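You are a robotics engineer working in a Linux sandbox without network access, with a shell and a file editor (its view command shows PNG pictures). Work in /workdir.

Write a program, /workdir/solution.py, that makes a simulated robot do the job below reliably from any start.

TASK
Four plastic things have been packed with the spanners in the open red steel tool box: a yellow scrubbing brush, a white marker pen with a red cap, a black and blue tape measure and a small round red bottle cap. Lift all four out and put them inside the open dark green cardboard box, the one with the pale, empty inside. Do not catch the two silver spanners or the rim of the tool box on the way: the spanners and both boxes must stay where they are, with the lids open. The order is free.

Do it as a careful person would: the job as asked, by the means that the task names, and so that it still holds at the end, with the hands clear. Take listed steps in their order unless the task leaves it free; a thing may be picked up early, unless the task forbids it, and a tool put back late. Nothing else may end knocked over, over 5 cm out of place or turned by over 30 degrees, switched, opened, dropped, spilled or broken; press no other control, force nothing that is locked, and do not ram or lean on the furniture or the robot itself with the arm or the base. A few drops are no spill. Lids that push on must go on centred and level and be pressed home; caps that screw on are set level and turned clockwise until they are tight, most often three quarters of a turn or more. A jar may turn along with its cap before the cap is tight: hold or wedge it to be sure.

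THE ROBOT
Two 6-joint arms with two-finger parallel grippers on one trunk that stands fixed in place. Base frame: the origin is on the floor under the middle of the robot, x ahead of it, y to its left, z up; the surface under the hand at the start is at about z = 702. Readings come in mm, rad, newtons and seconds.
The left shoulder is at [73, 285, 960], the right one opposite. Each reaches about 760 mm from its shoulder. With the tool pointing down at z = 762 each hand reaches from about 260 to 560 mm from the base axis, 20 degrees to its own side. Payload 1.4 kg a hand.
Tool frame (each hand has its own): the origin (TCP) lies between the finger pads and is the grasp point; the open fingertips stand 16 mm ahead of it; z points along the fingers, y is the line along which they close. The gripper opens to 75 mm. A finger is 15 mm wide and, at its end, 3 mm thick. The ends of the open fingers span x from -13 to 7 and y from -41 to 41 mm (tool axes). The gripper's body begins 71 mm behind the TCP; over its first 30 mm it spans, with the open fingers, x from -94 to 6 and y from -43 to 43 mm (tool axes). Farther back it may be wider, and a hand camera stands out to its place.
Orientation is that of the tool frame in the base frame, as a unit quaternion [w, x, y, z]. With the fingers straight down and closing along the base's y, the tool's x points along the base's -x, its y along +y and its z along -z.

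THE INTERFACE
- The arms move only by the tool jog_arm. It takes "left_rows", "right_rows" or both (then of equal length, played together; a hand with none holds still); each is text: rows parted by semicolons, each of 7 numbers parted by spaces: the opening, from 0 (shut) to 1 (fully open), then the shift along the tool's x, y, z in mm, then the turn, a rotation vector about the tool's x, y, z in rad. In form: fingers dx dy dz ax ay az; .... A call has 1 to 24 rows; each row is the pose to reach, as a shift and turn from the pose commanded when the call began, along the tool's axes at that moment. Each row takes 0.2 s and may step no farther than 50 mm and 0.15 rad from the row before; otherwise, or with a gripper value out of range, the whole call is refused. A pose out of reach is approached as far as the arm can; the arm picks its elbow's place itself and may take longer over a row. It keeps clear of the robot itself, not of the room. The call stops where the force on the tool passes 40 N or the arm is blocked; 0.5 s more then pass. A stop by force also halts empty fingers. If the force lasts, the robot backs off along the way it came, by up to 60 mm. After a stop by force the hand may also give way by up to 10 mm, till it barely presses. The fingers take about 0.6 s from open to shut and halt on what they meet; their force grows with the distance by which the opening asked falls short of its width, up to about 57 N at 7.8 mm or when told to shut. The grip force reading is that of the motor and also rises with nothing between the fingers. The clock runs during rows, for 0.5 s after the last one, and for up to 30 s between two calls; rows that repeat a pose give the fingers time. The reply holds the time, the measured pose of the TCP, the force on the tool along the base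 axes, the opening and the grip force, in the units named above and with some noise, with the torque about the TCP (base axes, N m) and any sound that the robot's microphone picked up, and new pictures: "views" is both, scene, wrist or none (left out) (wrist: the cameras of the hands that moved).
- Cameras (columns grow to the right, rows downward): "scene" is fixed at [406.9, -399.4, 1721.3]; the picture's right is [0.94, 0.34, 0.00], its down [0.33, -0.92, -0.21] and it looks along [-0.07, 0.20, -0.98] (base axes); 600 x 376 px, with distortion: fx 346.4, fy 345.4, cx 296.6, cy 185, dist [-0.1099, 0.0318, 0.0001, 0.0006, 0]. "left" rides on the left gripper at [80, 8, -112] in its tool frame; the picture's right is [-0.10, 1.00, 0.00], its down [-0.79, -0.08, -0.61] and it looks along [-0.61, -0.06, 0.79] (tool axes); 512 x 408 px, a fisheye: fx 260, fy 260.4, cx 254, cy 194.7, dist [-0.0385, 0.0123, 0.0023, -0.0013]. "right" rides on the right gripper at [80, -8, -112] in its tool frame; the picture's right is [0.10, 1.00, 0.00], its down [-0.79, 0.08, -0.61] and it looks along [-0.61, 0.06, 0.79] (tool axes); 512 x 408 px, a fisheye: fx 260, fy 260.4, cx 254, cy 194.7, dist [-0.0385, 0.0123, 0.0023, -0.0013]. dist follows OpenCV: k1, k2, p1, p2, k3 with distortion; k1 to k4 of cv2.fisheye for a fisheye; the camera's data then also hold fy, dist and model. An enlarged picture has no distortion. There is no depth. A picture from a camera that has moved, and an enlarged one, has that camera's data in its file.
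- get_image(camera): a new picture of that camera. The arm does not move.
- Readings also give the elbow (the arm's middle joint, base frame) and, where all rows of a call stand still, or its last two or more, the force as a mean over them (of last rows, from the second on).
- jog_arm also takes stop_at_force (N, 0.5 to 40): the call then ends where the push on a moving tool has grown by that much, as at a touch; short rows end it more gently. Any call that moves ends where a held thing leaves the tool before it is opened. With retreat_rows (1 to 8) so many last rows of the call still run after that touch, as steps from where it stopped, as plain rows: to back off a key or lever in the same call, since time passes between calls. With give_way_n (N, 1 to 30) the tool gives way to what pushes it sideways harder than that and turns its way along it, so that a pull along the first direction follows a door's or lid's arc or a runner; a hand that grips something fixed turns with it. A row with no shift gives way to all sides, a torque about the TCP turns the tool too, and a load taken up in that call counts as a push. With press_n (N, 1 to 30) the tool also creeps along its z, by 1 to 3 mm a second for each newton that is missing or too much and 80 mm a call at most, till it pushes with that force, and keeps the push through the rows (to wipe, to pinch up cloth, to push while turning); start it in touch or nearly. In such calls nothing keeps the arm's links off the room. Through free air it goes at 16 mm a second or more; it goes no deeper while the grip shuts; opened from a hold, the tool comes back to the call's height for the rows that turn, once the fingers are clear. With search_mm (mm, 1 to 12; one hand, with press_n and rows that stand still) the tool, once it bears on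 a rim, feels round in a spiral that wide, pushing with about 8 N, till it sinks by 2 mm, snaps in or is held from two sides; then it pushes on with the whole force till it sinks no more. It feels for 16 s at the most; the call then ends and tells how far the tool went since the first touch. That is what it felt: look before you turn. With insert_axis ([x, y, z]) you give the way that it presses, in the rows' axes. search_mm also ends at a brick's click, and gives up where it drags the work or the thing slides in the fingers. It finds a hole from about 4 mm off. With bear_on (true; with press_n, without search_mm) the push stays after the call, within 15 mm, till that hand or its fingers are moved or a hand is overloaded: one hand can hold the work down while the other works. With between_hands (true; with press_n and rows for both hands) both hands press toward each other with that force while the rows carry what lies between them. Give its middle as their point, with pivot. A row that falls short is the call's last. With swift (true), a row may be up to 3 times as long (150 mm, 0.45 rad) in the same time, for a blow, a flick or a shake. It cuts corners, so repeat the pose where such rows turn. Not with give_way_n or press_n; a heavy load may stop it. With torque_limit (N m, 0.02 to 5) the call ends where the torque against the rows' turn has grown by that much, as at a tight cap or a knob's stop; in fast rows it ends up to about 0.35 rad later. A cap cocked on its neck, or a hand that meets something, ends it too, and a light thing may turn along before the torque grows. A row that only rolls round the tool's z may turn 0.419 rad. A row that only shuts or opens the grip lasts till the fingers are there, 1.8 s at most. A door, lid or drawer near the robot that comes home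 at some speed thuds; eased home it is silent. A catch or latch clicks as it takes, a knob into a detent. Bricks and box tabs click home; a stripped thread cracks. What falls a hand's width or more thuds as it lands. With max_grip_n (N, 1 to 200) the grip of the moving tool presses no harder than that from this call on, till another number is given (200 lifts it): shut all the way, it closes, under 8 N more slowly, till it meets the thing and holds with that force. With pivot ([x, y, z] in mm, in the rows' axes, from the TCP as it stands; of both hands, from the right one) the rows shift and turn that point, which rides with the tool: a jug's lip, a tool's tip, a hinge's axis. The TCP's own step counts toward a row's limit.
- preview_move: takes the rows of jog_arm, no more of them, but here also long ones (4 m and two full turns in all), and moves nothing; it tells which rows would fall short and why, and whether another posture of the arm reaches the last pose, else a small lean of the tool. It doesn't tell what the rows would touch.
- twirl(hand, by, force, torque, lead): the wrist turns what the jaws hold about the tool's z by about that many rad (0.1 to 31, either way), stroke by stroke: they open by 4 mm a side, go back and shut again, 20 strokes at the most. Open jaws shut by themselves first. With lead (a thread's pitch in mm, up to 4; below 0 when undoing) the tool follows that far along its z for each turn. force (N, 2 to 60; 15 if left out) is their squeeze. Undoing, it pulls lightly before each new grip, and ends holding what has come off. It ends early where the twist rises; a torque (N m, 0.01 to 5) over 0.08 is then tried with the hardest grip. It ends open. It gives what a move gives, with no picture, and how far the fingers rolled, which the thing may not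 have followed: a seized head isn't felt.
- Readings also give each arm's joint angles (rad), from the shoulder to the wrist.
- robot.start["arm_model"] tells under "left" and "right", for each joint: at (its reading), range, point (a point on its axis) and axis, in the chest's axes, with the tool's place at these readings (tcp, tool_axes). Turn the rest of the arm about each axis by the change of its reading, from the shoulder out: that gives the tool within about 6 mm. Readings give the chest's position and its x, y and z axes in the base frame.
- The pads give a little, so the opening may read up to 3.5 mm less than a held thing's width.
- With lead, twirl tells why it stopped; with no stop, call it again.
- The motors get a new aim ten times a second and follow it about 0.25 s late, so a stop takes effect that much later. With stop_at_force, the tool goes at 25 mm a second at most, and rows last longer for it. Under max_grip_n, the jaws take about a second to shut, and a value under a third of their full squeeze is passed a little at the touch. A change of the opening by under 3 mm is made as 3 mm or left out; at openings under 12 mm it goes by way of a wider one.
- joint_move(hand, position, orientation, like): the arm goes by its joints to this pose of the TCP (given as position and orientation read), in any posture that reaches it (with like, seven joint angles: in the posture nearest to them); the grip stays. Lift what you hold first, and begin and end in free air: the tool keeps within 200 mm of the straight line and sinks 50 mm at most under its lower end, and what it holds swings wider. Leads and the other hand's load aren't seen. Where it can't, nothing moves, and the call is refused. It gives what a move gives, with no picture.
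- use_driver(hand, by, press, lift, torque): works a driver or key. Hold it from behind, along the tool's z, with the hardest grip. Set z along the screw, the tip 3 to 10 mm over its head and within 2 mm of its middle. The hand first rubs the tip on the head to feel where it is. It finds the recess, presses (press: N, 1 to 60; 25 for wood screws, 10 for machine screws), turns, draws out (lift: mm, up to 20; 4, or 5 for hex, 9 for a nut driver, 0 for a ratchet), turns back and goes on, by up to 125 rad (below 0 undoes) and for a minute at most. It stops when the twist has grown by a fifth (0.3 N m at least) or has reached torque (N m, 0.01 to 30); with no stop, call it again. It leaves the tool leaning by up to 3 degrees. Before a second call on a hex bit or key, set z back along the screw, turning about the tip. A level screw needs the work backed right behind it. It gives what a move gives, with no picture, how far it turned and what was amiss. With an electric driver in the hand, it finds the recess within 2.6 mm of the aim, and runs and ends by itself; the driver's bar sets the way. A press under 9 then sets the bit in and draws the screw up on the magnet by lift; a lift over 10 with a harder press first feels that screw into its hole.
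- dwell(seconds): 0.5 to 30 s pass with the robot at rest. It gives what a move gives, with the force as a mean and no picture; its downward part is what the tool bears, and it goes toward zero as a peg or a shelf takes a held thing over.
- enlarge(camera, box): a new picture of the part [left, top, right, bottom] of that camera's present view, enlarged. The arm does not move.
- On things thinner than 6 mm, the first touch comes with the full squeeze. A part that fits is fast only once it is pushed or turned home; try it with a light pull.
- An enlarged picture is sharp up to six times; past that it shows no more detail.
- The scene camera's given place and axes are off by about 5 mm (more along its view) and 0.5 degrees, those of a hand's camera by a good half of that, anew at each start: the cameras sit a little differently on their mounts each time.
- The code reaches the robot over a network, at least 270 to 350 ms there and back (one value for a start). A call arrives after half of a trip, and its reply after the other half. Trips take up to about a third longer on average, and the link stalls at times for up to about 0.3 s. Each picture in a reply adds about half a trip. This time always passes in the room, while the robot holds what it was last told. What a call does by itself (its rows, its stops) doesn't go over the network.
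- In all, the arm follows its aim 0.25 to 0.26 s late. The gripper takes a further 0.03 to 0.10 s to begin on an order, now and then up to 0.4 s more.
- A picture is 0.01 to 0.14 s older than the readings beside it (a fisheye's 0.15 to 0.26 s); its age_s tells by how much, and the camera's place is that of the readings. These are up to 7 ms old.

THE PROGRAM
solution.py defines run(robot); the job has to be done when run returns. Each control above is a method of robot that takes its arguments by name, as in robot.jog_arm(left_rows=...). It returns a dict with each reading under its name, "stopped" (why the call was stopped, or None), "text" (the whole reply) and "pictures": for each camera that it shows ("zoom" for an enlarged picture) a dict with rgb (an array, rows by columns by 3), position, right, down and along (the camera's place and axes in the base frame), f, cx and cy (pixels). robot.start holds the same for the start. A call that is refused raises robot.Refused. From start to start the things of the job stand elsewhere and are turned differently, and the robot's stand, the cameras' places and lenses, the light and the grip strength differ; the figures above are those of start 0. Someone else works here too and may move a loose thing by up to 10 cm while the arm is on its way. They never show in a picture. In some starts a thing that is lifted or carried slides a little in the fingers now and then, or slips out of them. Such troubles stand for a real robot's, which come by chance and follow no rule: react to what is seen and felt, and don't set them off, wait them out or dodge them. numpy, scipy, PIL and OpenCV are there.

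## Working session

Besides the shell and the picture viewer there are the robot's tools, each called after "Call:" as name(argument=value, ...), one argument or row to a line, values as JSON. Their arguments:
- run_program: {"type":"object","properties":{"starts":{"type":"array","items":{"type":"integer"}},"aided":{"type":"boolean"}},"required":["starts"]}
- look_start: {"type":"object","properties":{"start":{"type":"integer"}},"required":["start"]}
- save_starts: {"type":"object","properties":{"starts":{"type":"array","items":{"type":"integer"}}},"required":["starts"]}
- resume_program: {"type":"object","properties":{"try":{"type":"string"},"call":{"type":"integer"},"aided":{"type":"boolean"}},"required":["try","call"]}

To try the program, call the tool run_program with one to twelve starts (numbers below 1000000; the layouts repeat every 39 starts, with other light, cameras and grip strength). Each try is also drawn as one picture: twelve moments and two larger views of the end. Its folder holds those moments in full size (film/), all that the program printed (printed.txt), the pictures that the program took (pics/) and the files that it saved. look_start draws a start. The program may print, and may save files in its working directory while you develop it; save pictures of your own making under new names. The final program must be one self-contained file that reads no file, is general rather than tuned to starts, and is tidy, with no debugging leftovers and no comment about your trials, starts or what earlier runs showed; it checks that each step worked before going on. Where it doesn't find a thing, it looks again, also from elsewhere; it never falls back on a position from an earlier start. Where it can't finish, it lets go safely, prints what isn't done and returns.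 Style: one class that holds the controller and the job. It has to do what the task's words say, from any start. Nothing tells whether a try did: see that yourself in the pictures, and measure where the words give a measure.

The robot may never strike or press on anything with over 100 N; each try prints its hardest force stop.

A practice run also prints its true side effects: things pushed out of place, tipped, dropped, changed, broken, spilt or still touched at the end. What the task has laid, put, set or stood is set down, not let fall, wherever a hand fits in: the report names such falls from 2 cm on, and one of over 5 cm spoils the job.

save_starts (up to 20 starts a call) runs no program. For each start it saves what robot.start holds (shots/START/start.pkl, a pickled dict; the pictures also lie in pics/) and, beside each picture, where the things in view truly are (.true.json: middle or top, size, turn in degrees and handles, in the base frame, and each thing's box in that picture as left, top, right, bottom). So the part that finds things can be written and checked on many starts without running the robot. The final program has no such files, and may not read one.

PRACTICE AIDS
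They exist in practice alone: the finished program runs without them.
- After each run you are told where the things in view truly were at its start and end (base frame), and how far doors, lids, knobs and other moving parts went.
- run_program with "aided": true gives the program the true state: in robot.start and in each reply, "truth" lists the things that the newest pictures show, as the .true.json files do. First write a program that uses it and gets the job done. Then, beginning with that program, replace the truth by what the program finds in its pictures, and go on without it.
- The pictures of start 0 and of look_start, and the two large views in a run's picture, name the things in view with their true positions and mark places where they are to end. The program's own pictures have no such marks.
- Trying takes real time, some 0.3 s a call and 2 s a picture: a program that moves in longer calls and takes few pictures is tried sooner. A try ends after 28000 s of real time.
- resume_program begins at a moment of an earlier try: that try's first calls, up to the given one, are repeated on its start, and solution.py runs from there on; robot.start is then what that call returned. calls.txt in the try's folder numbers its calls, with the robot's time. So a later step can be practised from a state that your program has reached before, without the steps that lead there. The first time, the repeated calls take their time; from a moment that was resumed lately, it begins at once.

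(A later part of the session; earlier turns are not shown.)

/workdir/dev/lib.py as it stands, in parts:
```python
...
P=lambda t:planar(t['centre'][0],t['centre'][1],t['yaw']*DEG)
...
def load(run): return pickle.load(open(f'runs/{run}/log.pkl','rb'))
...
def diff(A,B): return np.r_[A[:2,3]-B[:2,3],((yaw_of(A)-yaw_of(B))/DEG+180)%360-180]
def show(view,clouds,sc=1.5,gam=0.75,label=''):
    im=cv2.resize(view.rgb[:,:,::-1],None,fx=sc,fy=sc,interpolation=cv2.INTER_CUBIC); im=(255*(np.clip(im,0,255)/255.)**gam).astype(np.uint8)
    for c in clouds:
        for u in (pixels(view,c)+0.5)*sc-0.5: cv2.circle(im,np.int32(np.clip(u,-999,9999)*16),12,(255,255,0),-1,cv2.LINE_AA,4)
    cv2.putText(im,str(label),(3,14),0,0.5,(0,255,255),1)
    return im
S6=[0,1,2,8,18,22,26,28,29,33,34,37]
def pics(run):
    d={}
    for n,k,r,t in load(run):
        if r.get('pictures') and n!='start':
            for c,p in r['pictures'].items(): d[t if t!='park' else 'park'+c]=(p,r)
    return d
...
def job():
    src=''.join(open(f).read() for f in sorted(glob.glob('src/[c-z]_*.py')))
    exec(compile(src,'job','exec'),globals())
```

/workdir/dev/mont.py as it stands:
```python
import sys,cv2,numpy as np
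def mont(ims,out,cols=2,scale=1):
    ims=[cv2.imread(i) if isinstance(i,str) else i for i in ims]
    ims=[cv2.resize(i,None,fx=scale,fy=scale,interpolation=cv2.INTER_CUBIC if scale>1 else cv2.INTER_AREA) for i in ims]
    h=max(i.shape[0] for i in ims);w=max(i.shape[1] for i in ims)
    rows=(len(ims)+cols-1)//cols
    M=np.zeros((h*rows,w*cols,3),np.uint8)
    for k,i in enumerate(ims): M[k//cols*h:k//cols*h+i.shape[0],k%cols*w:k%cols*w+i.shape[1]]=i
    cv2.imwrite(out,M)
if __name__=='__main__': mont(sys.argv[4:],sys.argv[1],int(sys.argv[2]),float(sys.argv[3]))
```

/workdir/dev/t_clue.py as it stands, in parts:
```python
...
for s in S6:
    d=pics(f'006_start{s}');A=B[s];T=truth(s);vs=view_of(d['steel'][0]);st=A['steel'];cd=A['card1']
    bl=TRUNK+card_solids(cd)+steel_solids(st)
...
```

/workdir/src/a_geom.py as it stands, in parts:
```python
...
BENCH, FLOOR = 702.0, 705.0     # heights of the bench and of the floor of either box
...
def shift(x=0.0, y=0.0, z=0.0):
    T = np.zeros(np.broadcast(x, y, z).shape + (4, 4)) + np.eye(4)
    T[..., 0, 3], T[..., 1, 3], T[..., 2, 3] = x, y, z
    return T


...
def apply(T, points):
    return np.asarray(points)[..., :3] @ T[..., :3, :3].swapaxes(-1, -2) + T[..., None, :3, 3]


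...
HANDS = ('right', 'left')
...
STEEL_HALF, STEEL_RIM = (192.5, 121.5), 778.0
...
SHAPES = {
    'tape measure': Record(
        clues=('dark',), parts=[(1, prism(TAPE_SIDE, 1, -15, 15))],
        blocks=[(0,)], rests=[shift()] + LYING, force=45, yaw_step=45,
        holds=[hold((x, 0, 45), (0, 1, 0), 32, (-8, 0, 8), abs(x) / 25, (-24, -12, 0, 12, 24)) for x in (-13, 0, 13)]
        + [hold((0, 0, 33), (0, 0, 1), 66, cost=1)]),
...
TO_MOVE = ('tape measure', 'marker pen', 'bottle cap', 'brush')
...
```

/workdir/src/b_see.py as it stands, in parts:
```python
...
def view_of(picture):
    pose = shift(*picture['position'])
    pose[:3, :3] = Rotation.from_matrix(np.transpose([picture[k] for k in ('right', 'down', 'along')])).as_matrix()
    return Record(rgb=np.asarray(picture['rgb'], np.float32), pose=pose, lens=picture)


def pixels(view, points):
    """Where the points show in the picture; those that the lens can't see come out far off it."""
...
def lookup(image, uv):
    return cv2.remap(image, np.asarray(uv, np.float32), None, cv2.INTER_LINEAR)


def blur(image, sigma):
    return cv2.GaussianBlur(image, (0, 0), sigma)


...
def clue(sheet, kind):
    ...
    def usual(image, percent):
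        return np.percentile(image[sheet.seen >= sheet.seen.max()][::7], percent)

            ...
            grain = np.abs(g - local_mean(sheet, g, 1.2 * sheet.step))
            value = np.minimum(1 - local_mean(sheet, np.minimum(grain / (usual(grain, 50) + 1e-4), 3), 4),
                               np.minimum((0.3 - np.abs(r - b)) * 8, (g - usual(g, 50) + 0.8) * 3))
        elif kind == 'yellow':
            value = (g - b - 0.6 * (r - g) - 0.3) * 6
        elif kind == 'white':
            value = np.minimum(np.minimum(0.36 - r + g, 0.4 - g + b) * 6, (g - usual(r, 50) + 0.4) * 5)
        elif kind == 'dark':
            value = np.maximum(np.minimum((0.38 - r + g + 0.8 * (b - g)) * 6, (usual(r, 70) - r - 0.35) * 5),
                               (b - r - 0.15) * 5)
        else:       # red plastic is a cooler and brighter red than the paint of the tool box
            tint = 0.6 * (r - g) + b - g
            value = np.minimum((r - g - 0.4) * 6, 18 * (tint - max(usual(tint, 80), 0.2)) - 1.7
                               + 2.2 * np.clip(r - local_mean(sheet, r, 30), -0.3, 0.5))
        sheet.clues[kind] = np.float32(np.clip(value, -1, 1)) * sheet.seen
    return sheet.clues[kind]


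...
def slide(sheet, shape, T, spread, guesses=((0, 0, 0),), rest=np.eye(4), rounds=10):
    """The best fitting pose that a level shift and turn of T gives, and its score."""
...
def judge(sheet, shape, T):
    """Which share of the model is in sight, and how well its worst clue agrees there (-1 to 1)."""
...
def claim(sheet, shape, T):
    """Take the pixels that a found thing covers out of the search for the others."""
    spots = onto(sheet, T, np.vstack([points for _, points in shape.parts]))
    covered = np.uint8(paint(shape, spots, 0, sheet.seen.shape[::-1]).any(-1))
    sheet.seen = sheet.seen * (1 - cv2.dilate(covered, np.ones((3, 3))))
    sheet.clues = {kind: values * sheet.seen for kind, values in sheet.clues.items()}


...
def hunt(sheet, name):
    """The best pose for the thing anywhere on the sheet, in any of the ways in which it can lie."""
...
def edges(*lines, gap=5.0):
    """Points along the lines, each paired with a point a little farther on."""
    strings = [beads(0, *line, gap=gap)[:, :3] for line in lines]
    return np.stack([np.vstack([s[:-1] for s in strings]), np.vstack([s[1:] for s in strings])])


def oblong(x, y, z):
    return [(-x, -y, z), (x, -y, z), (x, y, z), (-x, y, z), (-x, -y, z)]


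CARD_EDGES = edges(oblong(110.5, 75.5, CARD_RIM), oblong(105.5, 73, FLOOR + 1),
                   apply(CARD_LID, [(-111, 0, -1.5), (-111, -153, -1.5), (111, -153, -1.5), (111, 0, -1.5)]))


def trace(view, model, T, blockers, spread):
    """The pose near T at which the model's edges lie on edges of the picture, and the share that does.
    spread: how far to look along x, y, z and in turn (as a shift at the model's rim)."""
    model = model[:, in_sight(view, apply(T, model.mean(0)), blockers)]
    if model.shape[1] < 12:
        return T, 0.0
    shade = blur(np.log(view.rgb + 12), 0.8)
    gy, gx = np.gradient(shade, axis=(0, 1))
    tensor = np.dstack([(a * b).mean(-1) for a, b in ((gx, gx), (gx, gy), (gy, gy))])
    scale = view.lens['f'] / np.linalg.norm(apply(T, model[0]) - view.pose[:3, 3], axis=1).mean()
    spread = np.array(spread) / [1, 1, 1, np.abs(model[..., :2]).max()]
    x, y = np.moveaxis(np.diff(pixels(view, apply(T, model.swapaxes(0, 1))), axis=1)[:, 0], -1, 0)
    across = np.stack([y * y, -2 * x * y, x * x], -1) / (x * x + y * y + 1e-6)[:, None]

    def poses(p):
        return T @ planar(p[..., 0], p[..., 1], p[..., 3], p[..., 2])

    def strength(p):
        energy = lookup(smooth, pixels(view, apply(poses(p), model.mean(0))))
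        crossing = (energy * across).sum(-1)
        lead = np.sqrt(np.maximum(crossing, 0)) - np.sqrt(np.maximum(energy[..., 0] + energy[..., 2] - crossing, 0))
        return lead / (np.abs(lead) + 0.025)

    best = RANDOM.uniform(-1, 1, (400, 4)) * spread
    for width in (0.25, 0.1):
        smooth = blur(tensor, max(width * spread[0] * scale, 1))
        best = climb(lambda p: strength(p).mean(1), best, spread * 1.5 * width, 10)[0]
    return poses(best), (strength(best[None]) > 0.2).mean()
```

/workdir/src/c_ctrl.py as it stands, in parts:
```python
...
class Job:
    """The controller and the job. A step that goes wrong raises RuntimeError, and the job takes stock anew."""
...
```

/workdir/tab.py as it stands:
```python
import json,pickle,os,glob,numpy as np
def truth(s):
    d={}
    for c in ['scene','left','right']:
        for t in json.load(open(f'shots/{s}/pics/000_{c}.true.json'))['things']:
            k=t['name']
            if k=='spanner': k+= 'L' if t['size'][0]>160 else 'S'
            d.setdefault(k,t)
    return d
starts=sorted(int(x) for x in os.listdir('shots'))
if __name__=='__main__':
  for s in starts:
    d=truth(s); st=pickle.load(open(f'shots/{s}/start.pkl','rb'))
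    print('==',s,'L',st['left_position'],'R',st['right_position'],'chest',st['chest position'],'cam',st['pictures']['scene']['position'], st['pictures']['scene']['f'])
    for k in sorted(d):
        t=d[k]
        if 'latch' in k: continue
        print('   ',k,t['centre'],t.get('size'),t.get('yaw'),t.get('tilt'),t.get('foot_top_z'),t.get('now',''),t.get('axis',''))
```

View /workdir/v/a.png

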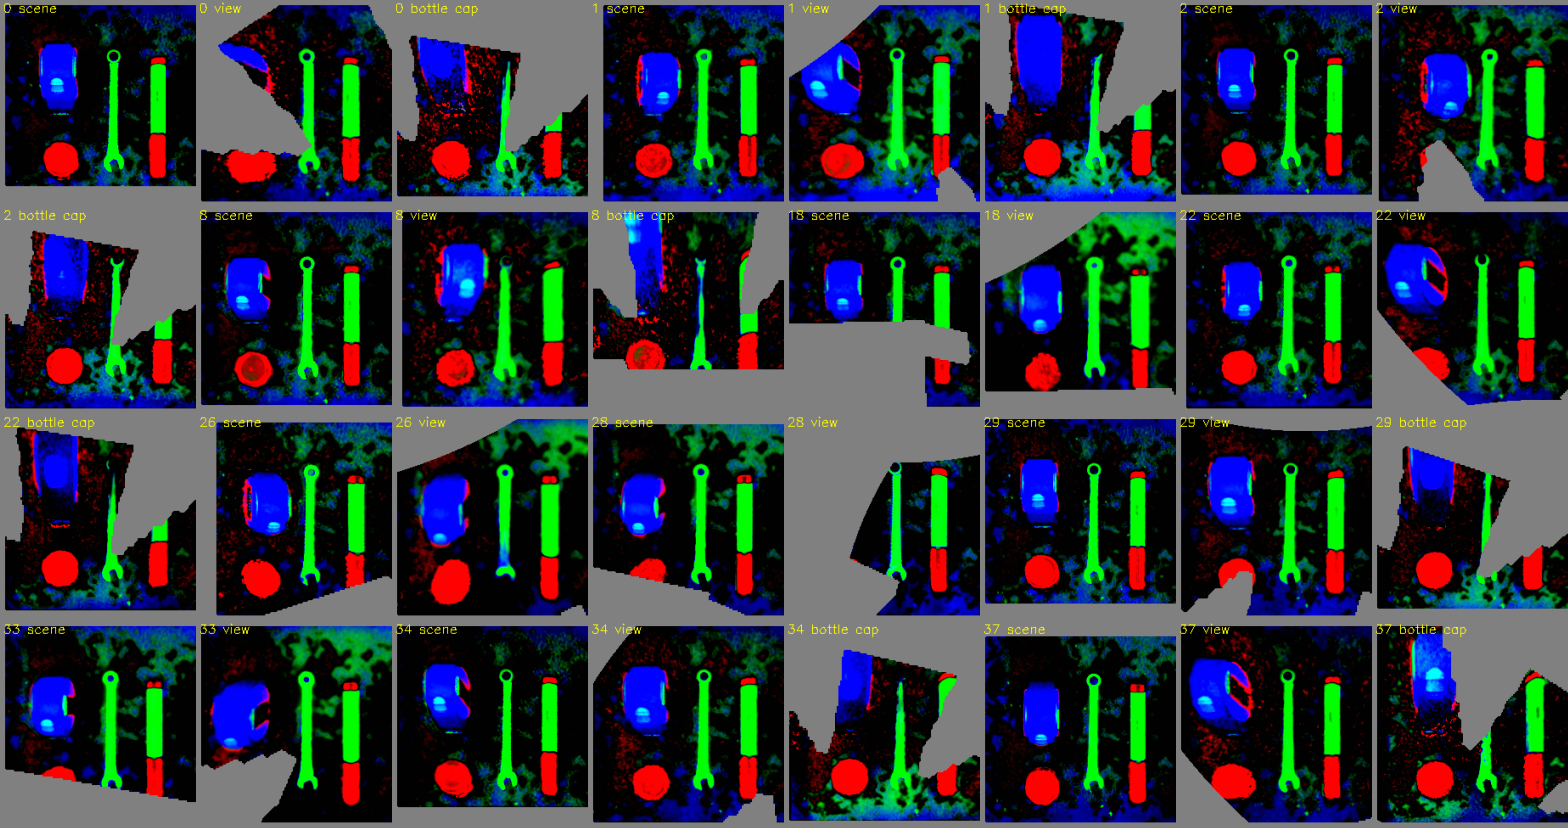

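```bash
cd /workdir; python - <<'E'
p='src/b_see.py';s=open(p).read()
s=s.replace("""            value = np.maximum(np.minimum((0.38 - r + g + 0.8 * (b - g)) * 6, (usual(r, 70) - r - 0.35) * 5),
                               (b - r - 0.15) * 5)""","""            gloom = usual(r, 70) - r
            value = np.minimum((0.38 - r + g + 0.8 * (b - g) + 0.45 * np.clip(gloom - 0.7, 0, 1)) * 6, (gloom - 0.35) * 5)
            value = np.maximum(value, (b - r - 0.15) * 5)""")
s=s.replace("""def trace(view""","""STEEL_EDGES = edges(oblong(191.5, 120.5, STEEL_RIM), oblong(188, 117, FLOOR + 3), gap=8)


def trace(view""").replace("(111, 0, -1.5)]))\n\n\nSTEEL_EDGES","(111, 0, -1.5)]))\nSTEEL_EDGES")
open(p,'w').write(s)
E
cat > dev/t_fit.py <<'E'
from lib import *
S=pickle.load(open('v/sheets.pkl','rb'));E={}
for s,tag,sh,th in S:
    sh.clues={}
    for k in TO_MOVE:
        if k not in th: continue
        j0=judge(sh,SHAPES[k],th[k])
        if j0[0]<0.35: continue
        T=slide(sh,SHAPES[k],shift(3,-3)@th[k],3)[0];j=judge(sh,SHAPES[k],T);e=diff(T,th[k]);E.setdefault((k,tag=='scene'),[]).append(np.r_[e,j])
        if np.hypot(*e[:2])>4.5 or j[1]<0.4 or (abs(e[2])>6 and k!='bottle cap'): print(s,tag,k,e,np.round(j,2))
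np.set_printoptions(precision=2)
for k,e in sorted(E.items()): print(k,len(e),'mean',np.mean(e,0),'sd',np.std(e,0))
for s,tag,sh,th in S:
    if tag in ('scene','view'):
        r=[];t=time.time()
        for name in ('brush','tape measure','marker pen','bottle cap','long spanner','short spanner'):
            T=hunt(sh,name)
            if T is None: r.append('none');continue
            j=judge(sh,SHAPES[name],T);e=diff(T,th.get(name,T))
            r.append(f'{np.hypot(*e[:2]):.0f}{"L" if T[2,2]<.9 else ""}:{j[0]:.1f}/{j[1]:.1f}');claim(sh,SHAPES[name],T)
        print(s,tag[0],' '.join(r),f'{time.time()-t:.0f}s',end='\n' if tag=='view' else '  ||  ')
E
python dev/t_fit.py
```

```text
0 bottle cap tape measure [-2.9  4.6 -0.1] [0.7 0.9]
0 brush tape measure [-4.9  1.   1.2] [0.7 0.5]
1 bottle cap tape measure [ 0.3  0.4 -8.1] [1.  0.9]
2 brush tape measure [-3.   0.8  2.2] [0.4 0.3]
2 brush marker pen [ 1.9  0.2 -0. ] [0.4 0.2]
2 brush brush [-0.5 -6.1 -0.9] [0.6 1. ]
8 bottle cap tape measure [-0.9  7.2 -0.2] [0.6 0.9]
8 bottle cap bottle cap [ -2.8  -4.4 -34.6] [0.6 0.7]
18 view marker pen [ 0.8 -5.   0. ] [0.9 0.5]
18 marker pen tape measure [-5.1  0.8  7.8] [0.3 0.4]
18 marker pen marker pen [ 1.5 -0.9 -0.2] [0.6 0.3]
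18 brush tape measure [-6.1 -0.8  2.1] [0.3 0.4]
18 brush marker pen [ 1.  -0.6 -0.4] [0.6 0.3]
18 brush brush [ 1.5  6.  -0.2] [0.5 1. ]
22 view tape measure [-0.1 -0.5  7.5] [1.  0.6]
22 bottle cap tape measure [ 0.9  4.4 -6.8] [0.8 0.9]
26 marker pen tape measure [-6.   2.   2.5] [0.3 0.4]
26 marker pen marker pen [ 0.6 -0.6 -0.2] [0.5 0.3]
26 brush tape measure [-6.   0.2  1.1] [0.5 0.6]
28 marker pen tape measure [-3.1  2.7  6.6] [0.4 0.4]
28 marker pen marker pen [ 1.4  0.2 -0.2] [0.4 0.2]
28 brush tape measure [-2.  -0.9  2. ] [0.4 0.4]
28 brush marker pen [ 1.8  0.  -0.1] [0.5 0.4]
29 bottle cap tape measure [ -1.6   6.9 -12.4] [0.6 0.9]
33 marker pen tape measure [-2.4 -5.3  2.1] [0.6 0.6]
33 marker pen marker pen [ 0.8 -1.8  0.8] [0.5 0.2]
33 brush marker pen [1.3 0.  0.3] [0.3 0.2]
33 brush brush [ 3.   4.4 -0.2] [0.8 1. ]
34 bottle cap tape measure [ 5.3  4.5 -3. ] [0.7 0.9]
37 bottle cap tape measure [-2.7  1.1  8.4] [0.9 0.8]
37 brush tape measure [-4.4  2.2  4.9] [0.9 0.6]
('bottle cap', False) 21 mean [-0.18 -1.26 -0.11  0.88  0.8 ] sd [ 1.31  1.19 17.31  0.17  0.1 ]
('bottle cap', True) 10 mean [-0.39 -0.51  4.9   0.95  0.72] sd [1.56 0.99 9.16 0.14 0.1 ]
('brush', False) 28 mean [ 0.43  0.71 -0.37  0.78  0.96] sd [1.02 2.35 0.66 0.22 0.02]
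('brush', True) 12 mean [ 0.   -0.22 -0.17  1.    0.91] sd [0.56 0.52 0.35 0.   0.06]
('marker pen', False) 29 mean [ 0.97 -0.55 -0.15  0.79  0.53] sd [0.56 1.19 0.34 0.25 0.18]
('marker pen', True) 12 mean [ 0.8  -0.59 -0.16  0.91  0.7 ] sd [0.47 0.73 0.36 0.11 0.04]
('tape measure', False) 31 mean [-1.98  0.93  1.05  0.76  0.69] sd [2.56 2.69 4.49 0.24 0.2 ]
('tape measure', True) 12 mean [-0.53 -1.3   0.69  0.99  0.81] sd [1.53 1.18 2.02 0.01 0.08]
0 s 1:1.0/0.9 2:1.0/0.9 1:1.0/0.7 2:1.0/0.7 1:1.0/0.7 2:1.0/0.7 1s  ||  0 v 1:1.0/0.9 14:0.2/0.4 2:1.0/0.7 2:0.9/0.9 2:0.7/0.9 2:0.9/0.8 3s
1 s 1:1.0/0.9 3:1.0/0.8 1:1.0/0.7 1:1.0/0.7 1:1.0/0.8 1:1.0/0.8 1s  ||  1 v 2:0.9/0.9 2:0.8/0.7 1:0.9/0.6 1:1.0/0.7 1:1.0/0.7 1:1.0/0.9 3s
2 s 1:1.0/0.9 1:1.0/0.9 1:1.0/0.7 1:1.0/0.8 1:1.0/0.8 1:1.0/0.8 1s  ||  2 v 1:0.2/0.9 3:1.0/0.7 2:1.0/0.7 1:0.1/0.6 117:1.0/0.6 113:0.7/0.8 2s
8 s 2:1.0/0.9 4:1.0/0.8 1:1.0/0.7 4:1.0/0.5 1:1.1/0.8 3:1.0/0.8 1s  ||  8 v 1:0.3/1.0 2:1.0/0.8 1:1.0/0.7 3:1.0/0.7 2:1.0/0.5 5:1.0/0.8 2s
18 s 0:1.0/0.9 4:1.0/0.9 1:0.6/0.8 none 1:1.1/0.9 1:0.5/0.8 1s  ||  18 v 1:0.9/1.0 3:1.0/0.9 3:0.9/0.5 4:0.9/0.5 2:1.0/0.8 1:1.1/0.9 2s
22 s 0:1.0/0.9 4:1.0/0.8 2:0.9/0.7 2:1.0/0.8 1:1.0/0.8 0:1.0/0.8 1s  ||  22 v 2:1.0/1.0 1:1.0/0.6 1:1.0/0.6 2:0.5/0.9 1:1.0/0.7 1:1.0/0.8 2s
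26 s 1:1.0/1.0 1:1.0/0.7 1:0.8/0.7 2:1.0/0.8 2:1.0/0.8 1:1.0/0.7 1s  ||  26 v 2:1.0/1.0 4:1.0/0.8 1:1.0/0.6 2:1.0/0.9 7:1.0/0.9 7:1.0/0.6 2s
28 s 0:1.0/0.9 3:1.0/0.8 1:0.9/0.7 1:0.5/0.8 1:1.1/0.8 2:1.0/0.8 1s  ||  28 v 2:1.0/0.9 168:0.4/0.7 2:1.0/0.6 none 1:0.9/0.8 0:0.9/0.6 2s
29 s 0:1.0/0.9 1:1.0/0.9 2:1.0/0.7 1:1.0/0.7 1:1.0/0.8 1:1.0/0.7 1s  ||  29 v 1:0.8/1.0 1:1.0/0.9 1:1.0/0.8 1:0.5/0.9 1:1.0/0.6 1:1.0/0.8 2s
33 s 1:1.0/0.7 3:1.0/0.8 2:0.9/0.7 2:0.3/0.9 2:1.1/0.8 1:1.0/0.9 1s  ||  33 v 1:1.0/1.0 4:1.0/0.7 1:1.0/0.7 66:0.0/0.4 5:1.0/0.8 2:1.0/0.8 2s
34 s 0:1.0/0.9 1:1.0/0.7 1:1.0/0.6 2:1.0/0.7 1:1.0/0.7 2:0.9/0.7 1s  ||  34 v 0:1.0/1.0 3:1.0/0.9 2:1.0/0.7 2:1.0/0.8 1:1.0/0.7 1:1.1/0.8 3s
37 s 1:1.0/0.9 3:1.0/0.9 2:1.0/0.7 1:1.0/0.8 2:1.0/0.8 2:1.0/0.7 1s  ||  37 v 2:1.0/1.0 1:1.0/0.6 1:1.0/0.6 1:1.0/0.8 1:1.0/0.8 1:1.0/0.8 2s
```

```bash
cd /workdir
cat > dev/t_fing.py <<'E'
from lib import *
import lib; lib.job(); from lib import *
OUT=[(6,37.3,16),(6,40.5,16),(6,44,0),(6,46.5,-12),(6,53,-30),(6,61,-50)];INN=[(6,37.3,16),(6,30,-20),(6,23,-50)]
FE=edges(*[np.array(l)*[1,s,1] for l in (OUT,INN) for s in (1,-1)],gap=2)
ims=[]
for s in S6:
    L=load(f'006_start{s}');d=pics(f'006_start{s}');J=Job(Record(start=L[0][2]));r=''
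    for h in HANDS:
        for p in (d['park'+h][0],L[0][2]['pictures'][h]):
            v=view_of(p);v.pose=J.arms[h].mount
            T,q=trace(v,FE,shift(),[],(6,6,6,0.3));r+=f' {h[0]} {T[:3,3]} {q:.2f}'
        if s in (0,1,2): v=view_of(d['park'+h][0]);v.pose=J.arms[h].mount;ims.append(show(v,[apply(trace(v,FE,shift(),[],(6,6,6,0.3))[0],FE[0])],1.4,0.6,s)[170:470,100:620])
    print(s,r)
mont(ims,'v/a.png',3)
E
python dev/t_fing.py
```

```text
0  r [-0.7  5.2 10.8] 0.75 r [ 3.4  1.6 -3.5] 0.90 l [ 0.1  0.1 -3.2] 0.92 l [-0.1 -0.1 -1.3] 0.94
1  r [ 3.6 -2.5 -5.3] 0.89 r [ 3.7 -2.6 -3.1] 0.93 l [-1.7  2.9  3.6] 0.93 l [-0.9  3.   2.5] 0.94
2  r [-5.8  0.4  0.4] 0.80 r [-5.1 -0.5 -0.7] 0.90 l [ 0.9 -2.4 -0.5] 0.89 l [-0.1 -2.8  3.6] 0.93
8  r [-0.3  0.2  4.6] 0.82 r [0.4 0.2 3.7] 0.92 l [-1.1  1.2 -1.8] 0.93 l [-1.9  0.5  1.3] 0.97
18  r [-1.1 -3.9 -1.1] 0.89 r [-0.  -3.9 -0.8] 0.92 l [-5.7 -1.1  2.3] 0.86 l [-5.2 -1.   2. ] 0.91
22  r [-2.2 -4.  -2. ] 0.84 r [-2.4 -3.8  2.1] 0.92 l [ 2.1  1.8 -4.7] 0.94 l [ 1.7  1.6 -2.2] 0.93
26  r [-0.3 -2.5 -2.9] 0.86 r [ 0.2 -2.6 -2.2] 0.97 l [-1.   1.  -0.9] 0.90 l [-1.4  0.7  2.2] 0.94
28  r [ 5.6  1.  -3.7] 0.90 r [ 5.8  0.9 -2.5] 0.98 l [-3.1  2.4  0.9] 0.95 l [-2.6  2.6  2.1] 0.96
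29  r [ 0.9 -2.5 -4. ] 0.92 r [ 0.6 -2.3 -3.1] 0.96 l [-3.2 -4.   3.6] 0.94 l [-2.2 -2.9 -0.6] 0.91
33  r [ 0.3  0.3 -2.2] 0.86 r [0.6 0.2 0.2] 0.93 l [ 0.1 -0.1  2.8] 0.93 l [0.2 0.1 2.2] 0.93
34  r [-2.6  0.6 -1.6] 0.85 r [-2.5  0.5 -0.3] 0.93 l [ 1.   1.2 -1.4] 0.93 l [ 0.7  1.2 -0.6] 0.98
37  r [ 1.2  0.8 -3.3] 0.84 r [ 1.4  1.1 -1.3] 0.91 l [-2.2  0.7  1.1] 0.93 l [-1.6  0.7  0.8] 0.95
```

View /workdir/v/a.png

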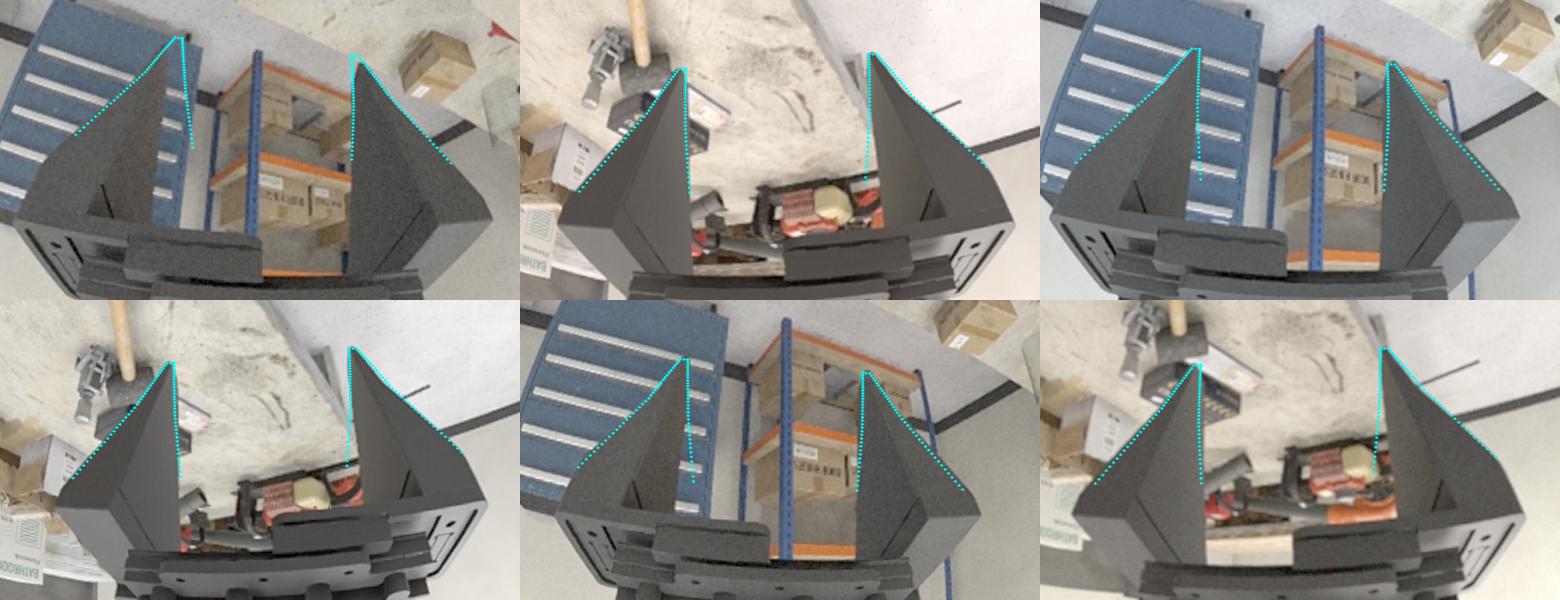

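```bash
cd /workdir; python - <<'E'
p='dev/t_fing.py';s=open(p).read()
s=s.replace("INN=[(6,37.3,16),(6,30,-20),(6,23,-50)]","INN=[(-4,37.5,16),(-26,37.5,-12),(-62,37.5,-41)]").replace("(6,61,-50)]","(6,61,-50),(6,63,-58)]").replace("gap=2","gap=2.5")
s=s.replace("    print(s,r)","    print(s,r)")
open(p,'w').write(s)
E
python dev/t_fing.py
```

```text
0  r [ 4.3  2.5 -7.1] 0.84 r [ 5.3  2.9 -9.4] 0.87 l [ 1.8 -0.7 -6.6] 0.83 l [ 1.6 -0.7 -6. ] 0.90
1  r [ 4.8 -1.7 -7.8] 0.81 r [ 4.2 -1.8 -4.1] 0.88 l [-0.8  2.5  1.9] 0.81 l [-0.3  1.9  0.3] 0.88
2  r [-5.6  0.6 -0.1] 0.83 r [-5.4  0.5  1. ] 0.85 l [ 3.5 -2.8 -7.4] 0.83 l [ 1.6 -3.3 -0.1] 0.86
8  r [0.3 1.1 4.4] 0.85 r [1.  1.6 3. ] 0.87 l [ 0.5  0.1 -4.1] 0.85 l [-1.   0.3  0.9] 0.87
18  r [-1.  -3.3  0.1] 0.84 r [ 0.5 -3.4 -0.7] 0.83 l [-4.6 -1.5  0.9] 0.77 l [-4.7 -1.6  0.7] 0.83
22  r [-1.  -3.2 -4.1] 0.80 r [-2.  -2.8  1.7] 0.89 l [ 1.5  0.5 -0.5] 0.81 l [ 2.3  0.8 -2.8] 0.89
26  r [ 0.7 -2.1 -4.2] 0.83 r [ 1.  -1.8 -4.6] 0.88 l [-1.1 -0.1  1.3] 0.80 l [-0.9 -0.2  1.1] 0.91
28  r [ 6.6  1.4 -5.5] 0.84 r [ 8.3  1.7 -8.9] 0.85 l [-2.2  2.3  0.1] 0.78 l [-2.7  2.2  2.2] 0.90
29  r [ 1.2 -1.3 -4.7] 0.88 r [ 0.5 -1.6 -2.5] 0.91 l [-1.6 -5.3  1.3] 0.88 l [-2.2 -5.3  1.2] 0.86
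33  r [ 1.   1.2 -3.5] 0.83 r [ 1.7  1.2 -3.2] 0.86 l [ 0.5 -0.3  3. ] 0.83 l [ 1.7 -0.3 -1.5] 0.81
34  r [-3.   1.6  1. ] 0.86 r [-3.4  1.5  3.2] 0.93 l [ 2.7  0.4 -5.3] 0.84 l [ 2.1 -0.1 -3. ] 0.91
37  r [ 2.4  2.1 -5.6] 0.86 r [ 1.9  2.3 -1.7] 0.88 l [-2.1  0.1  2.2] 0.81 l [-1.1 -0.3  1. ] 0.90
```

View /workdir/v/a.png

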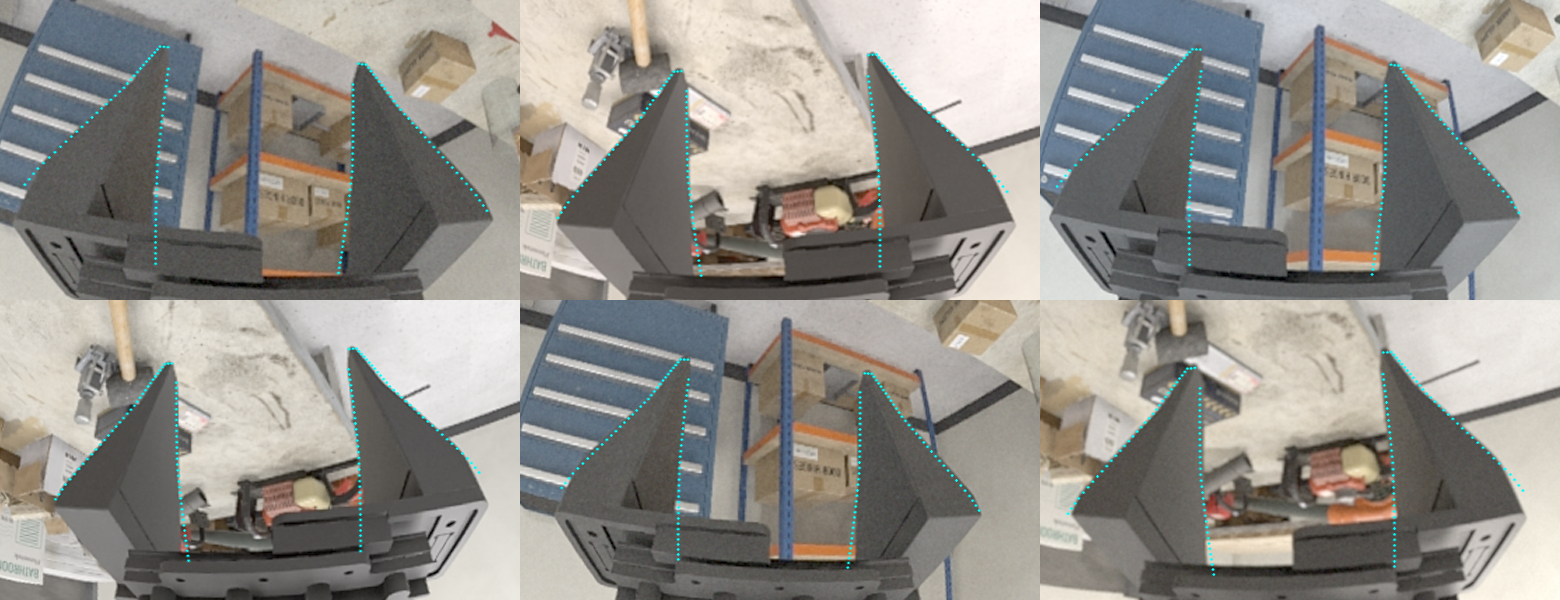

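```bash
cd /workdir; cat > dev/t_fing2.py <<'E'
from lib import *
import lib; lib.job(); from lib import *
V=[]
for s in S6:
    L=load(f'006_start{s}');d=pics(f'006_start{s}');J=Job(Record(start=L[0][2]))
    for h in HANDS:
        for p in (d['park'+h][0],L[0][2]['pictures'][h]):
            v=view_of(p);v.pose=J.arms[h].mount;g=blur(np.log(v.rgb+12).mean(-1),0.8);V.append((s,h,v,g))
def model(m):
    out=[(6,37.5,16),(6,m[0],16),(6,m[1],0),(6,m[2],-12),(6,m[3],-30),(6,m[4],m[5]),(6,m[4],m[6]),(-40,m[4],m[7])]
    inn=[(m[8],37.5,-32),(m[9],37.5,-12),(m[10],37.5,12)]
    N=[2,5,4,8,10,5,8,0,8,8];P=np.array(out+inn,float);segs=[np.linspace(P[i],P[i+1],n+1) for i,n in enumerate(N) if n]
    E=np.stack([np.vstack([q[:-1] for q in segs]),np.vstack([q[1:] for q in segs])])
    return np.concatenate([E,E[::-1]*[1,-1,1]],1)
def meas(v,g,E,t,reach):
    a,b=pixels(v,E[0]+t),pixels(v,E[1]+t);c=(a+b)/2;d=b-a;n=np.c_[-d[:,1],d[:,0]];n/=np.linalg.norm(n,axis=1)[:,None]
    k=np.arange(-reach,reach+.1,.25);pr=lookup(g,c[:,None]+k[None,:,None]*n[:,None]);gr=np.gradient(pr,axis=1)*4*SG
    i=gr.argmax(1);return c+k[i][:,None]*n,n,gr.max(1)>0.05
m=np.array([40.5,44,46.5,53,61,-50,-58,-58,-51,-26,-7.]);ts=[]
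for s,h,v,g in V: ts.append(trace(v,model(m),shift(),[],(6,6,6,0.3))[0][:3,3])
ts=np.array(ts);SG=1
if meas(*V[2][2:],model(m),ts[2],3)[2].mean()<0.6: SG=-1
for it in range(7):
    M=[meas(v,g,model(m),t,6 if it<3 else 2.5) for (s,h,v,g),t in zip(V,ts)]
    def res(p):
        E=model(p[:11]).mean(0);T=p[11:].reshape(-1,3)
        return np.concatenate([((pixels(v,E+t)-c)*n).sum(1)*ok for (s,h,v,g),t,(c,n,ok) in zip(V,T,M)]+[T.ravel()/2.7,T.mean(0)*20])
    p=np.r_[m,ts.ravel()]
    for _ in range(2):
        r=res(p);Jm=np.array([(res(p+e*0.05)-r)/0.05 for e in np.eye(len(p))]).T;w=1/(1+(r/1.0)**2);w[-3-ts.size:]=1
        p=p-np.linalg.solve((Jm.T*w)@Jm+1e-3*np.eye(len(p)),(Jm.T*w)@r)
    m,ts=p[:11],p[11:].reshape(-1,3)
print(m,np.median(np.abs(r)));print('repeat',np.std(ts[0::2]-ts[1::2],0),'spread',ts.std(0))
t2=np.array([trace(v,model(m),shift(),[],(6,6,6,0.3))[0][:3,3] for s,h,v,g in V]);print('trace park',np.std(t2[0::2]-ts[0::2],0),np.mean(t2[0::2]-ts[0::2],0),'start',np.std(t2[1::2]-ts[1::2],0),np.abs(t2-ts).max(0))
mont([show(v,[model(m)[0]+t],1.4,0.6,s)[170:470,100:620] for (s,h,v,g),t in list(zip(V,ts))[:6]],'v/a.png',3)
E
python dev/t_fing2.py
```

```text
[ 40.3  43.1  45.5  53.2  61.2 -49.5 -62.5 -62.6 -37.9 -25.3  -8.6] 0.2636889463436622
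repeat [0.8 0.4 1. ] spread [2.9 2.  3.4]
trace park [0.3 0.2 0.7] [ 0.2 -0.1 -0.7] start [0.8 0.4 1.1] [3.  2.  4.5]
```

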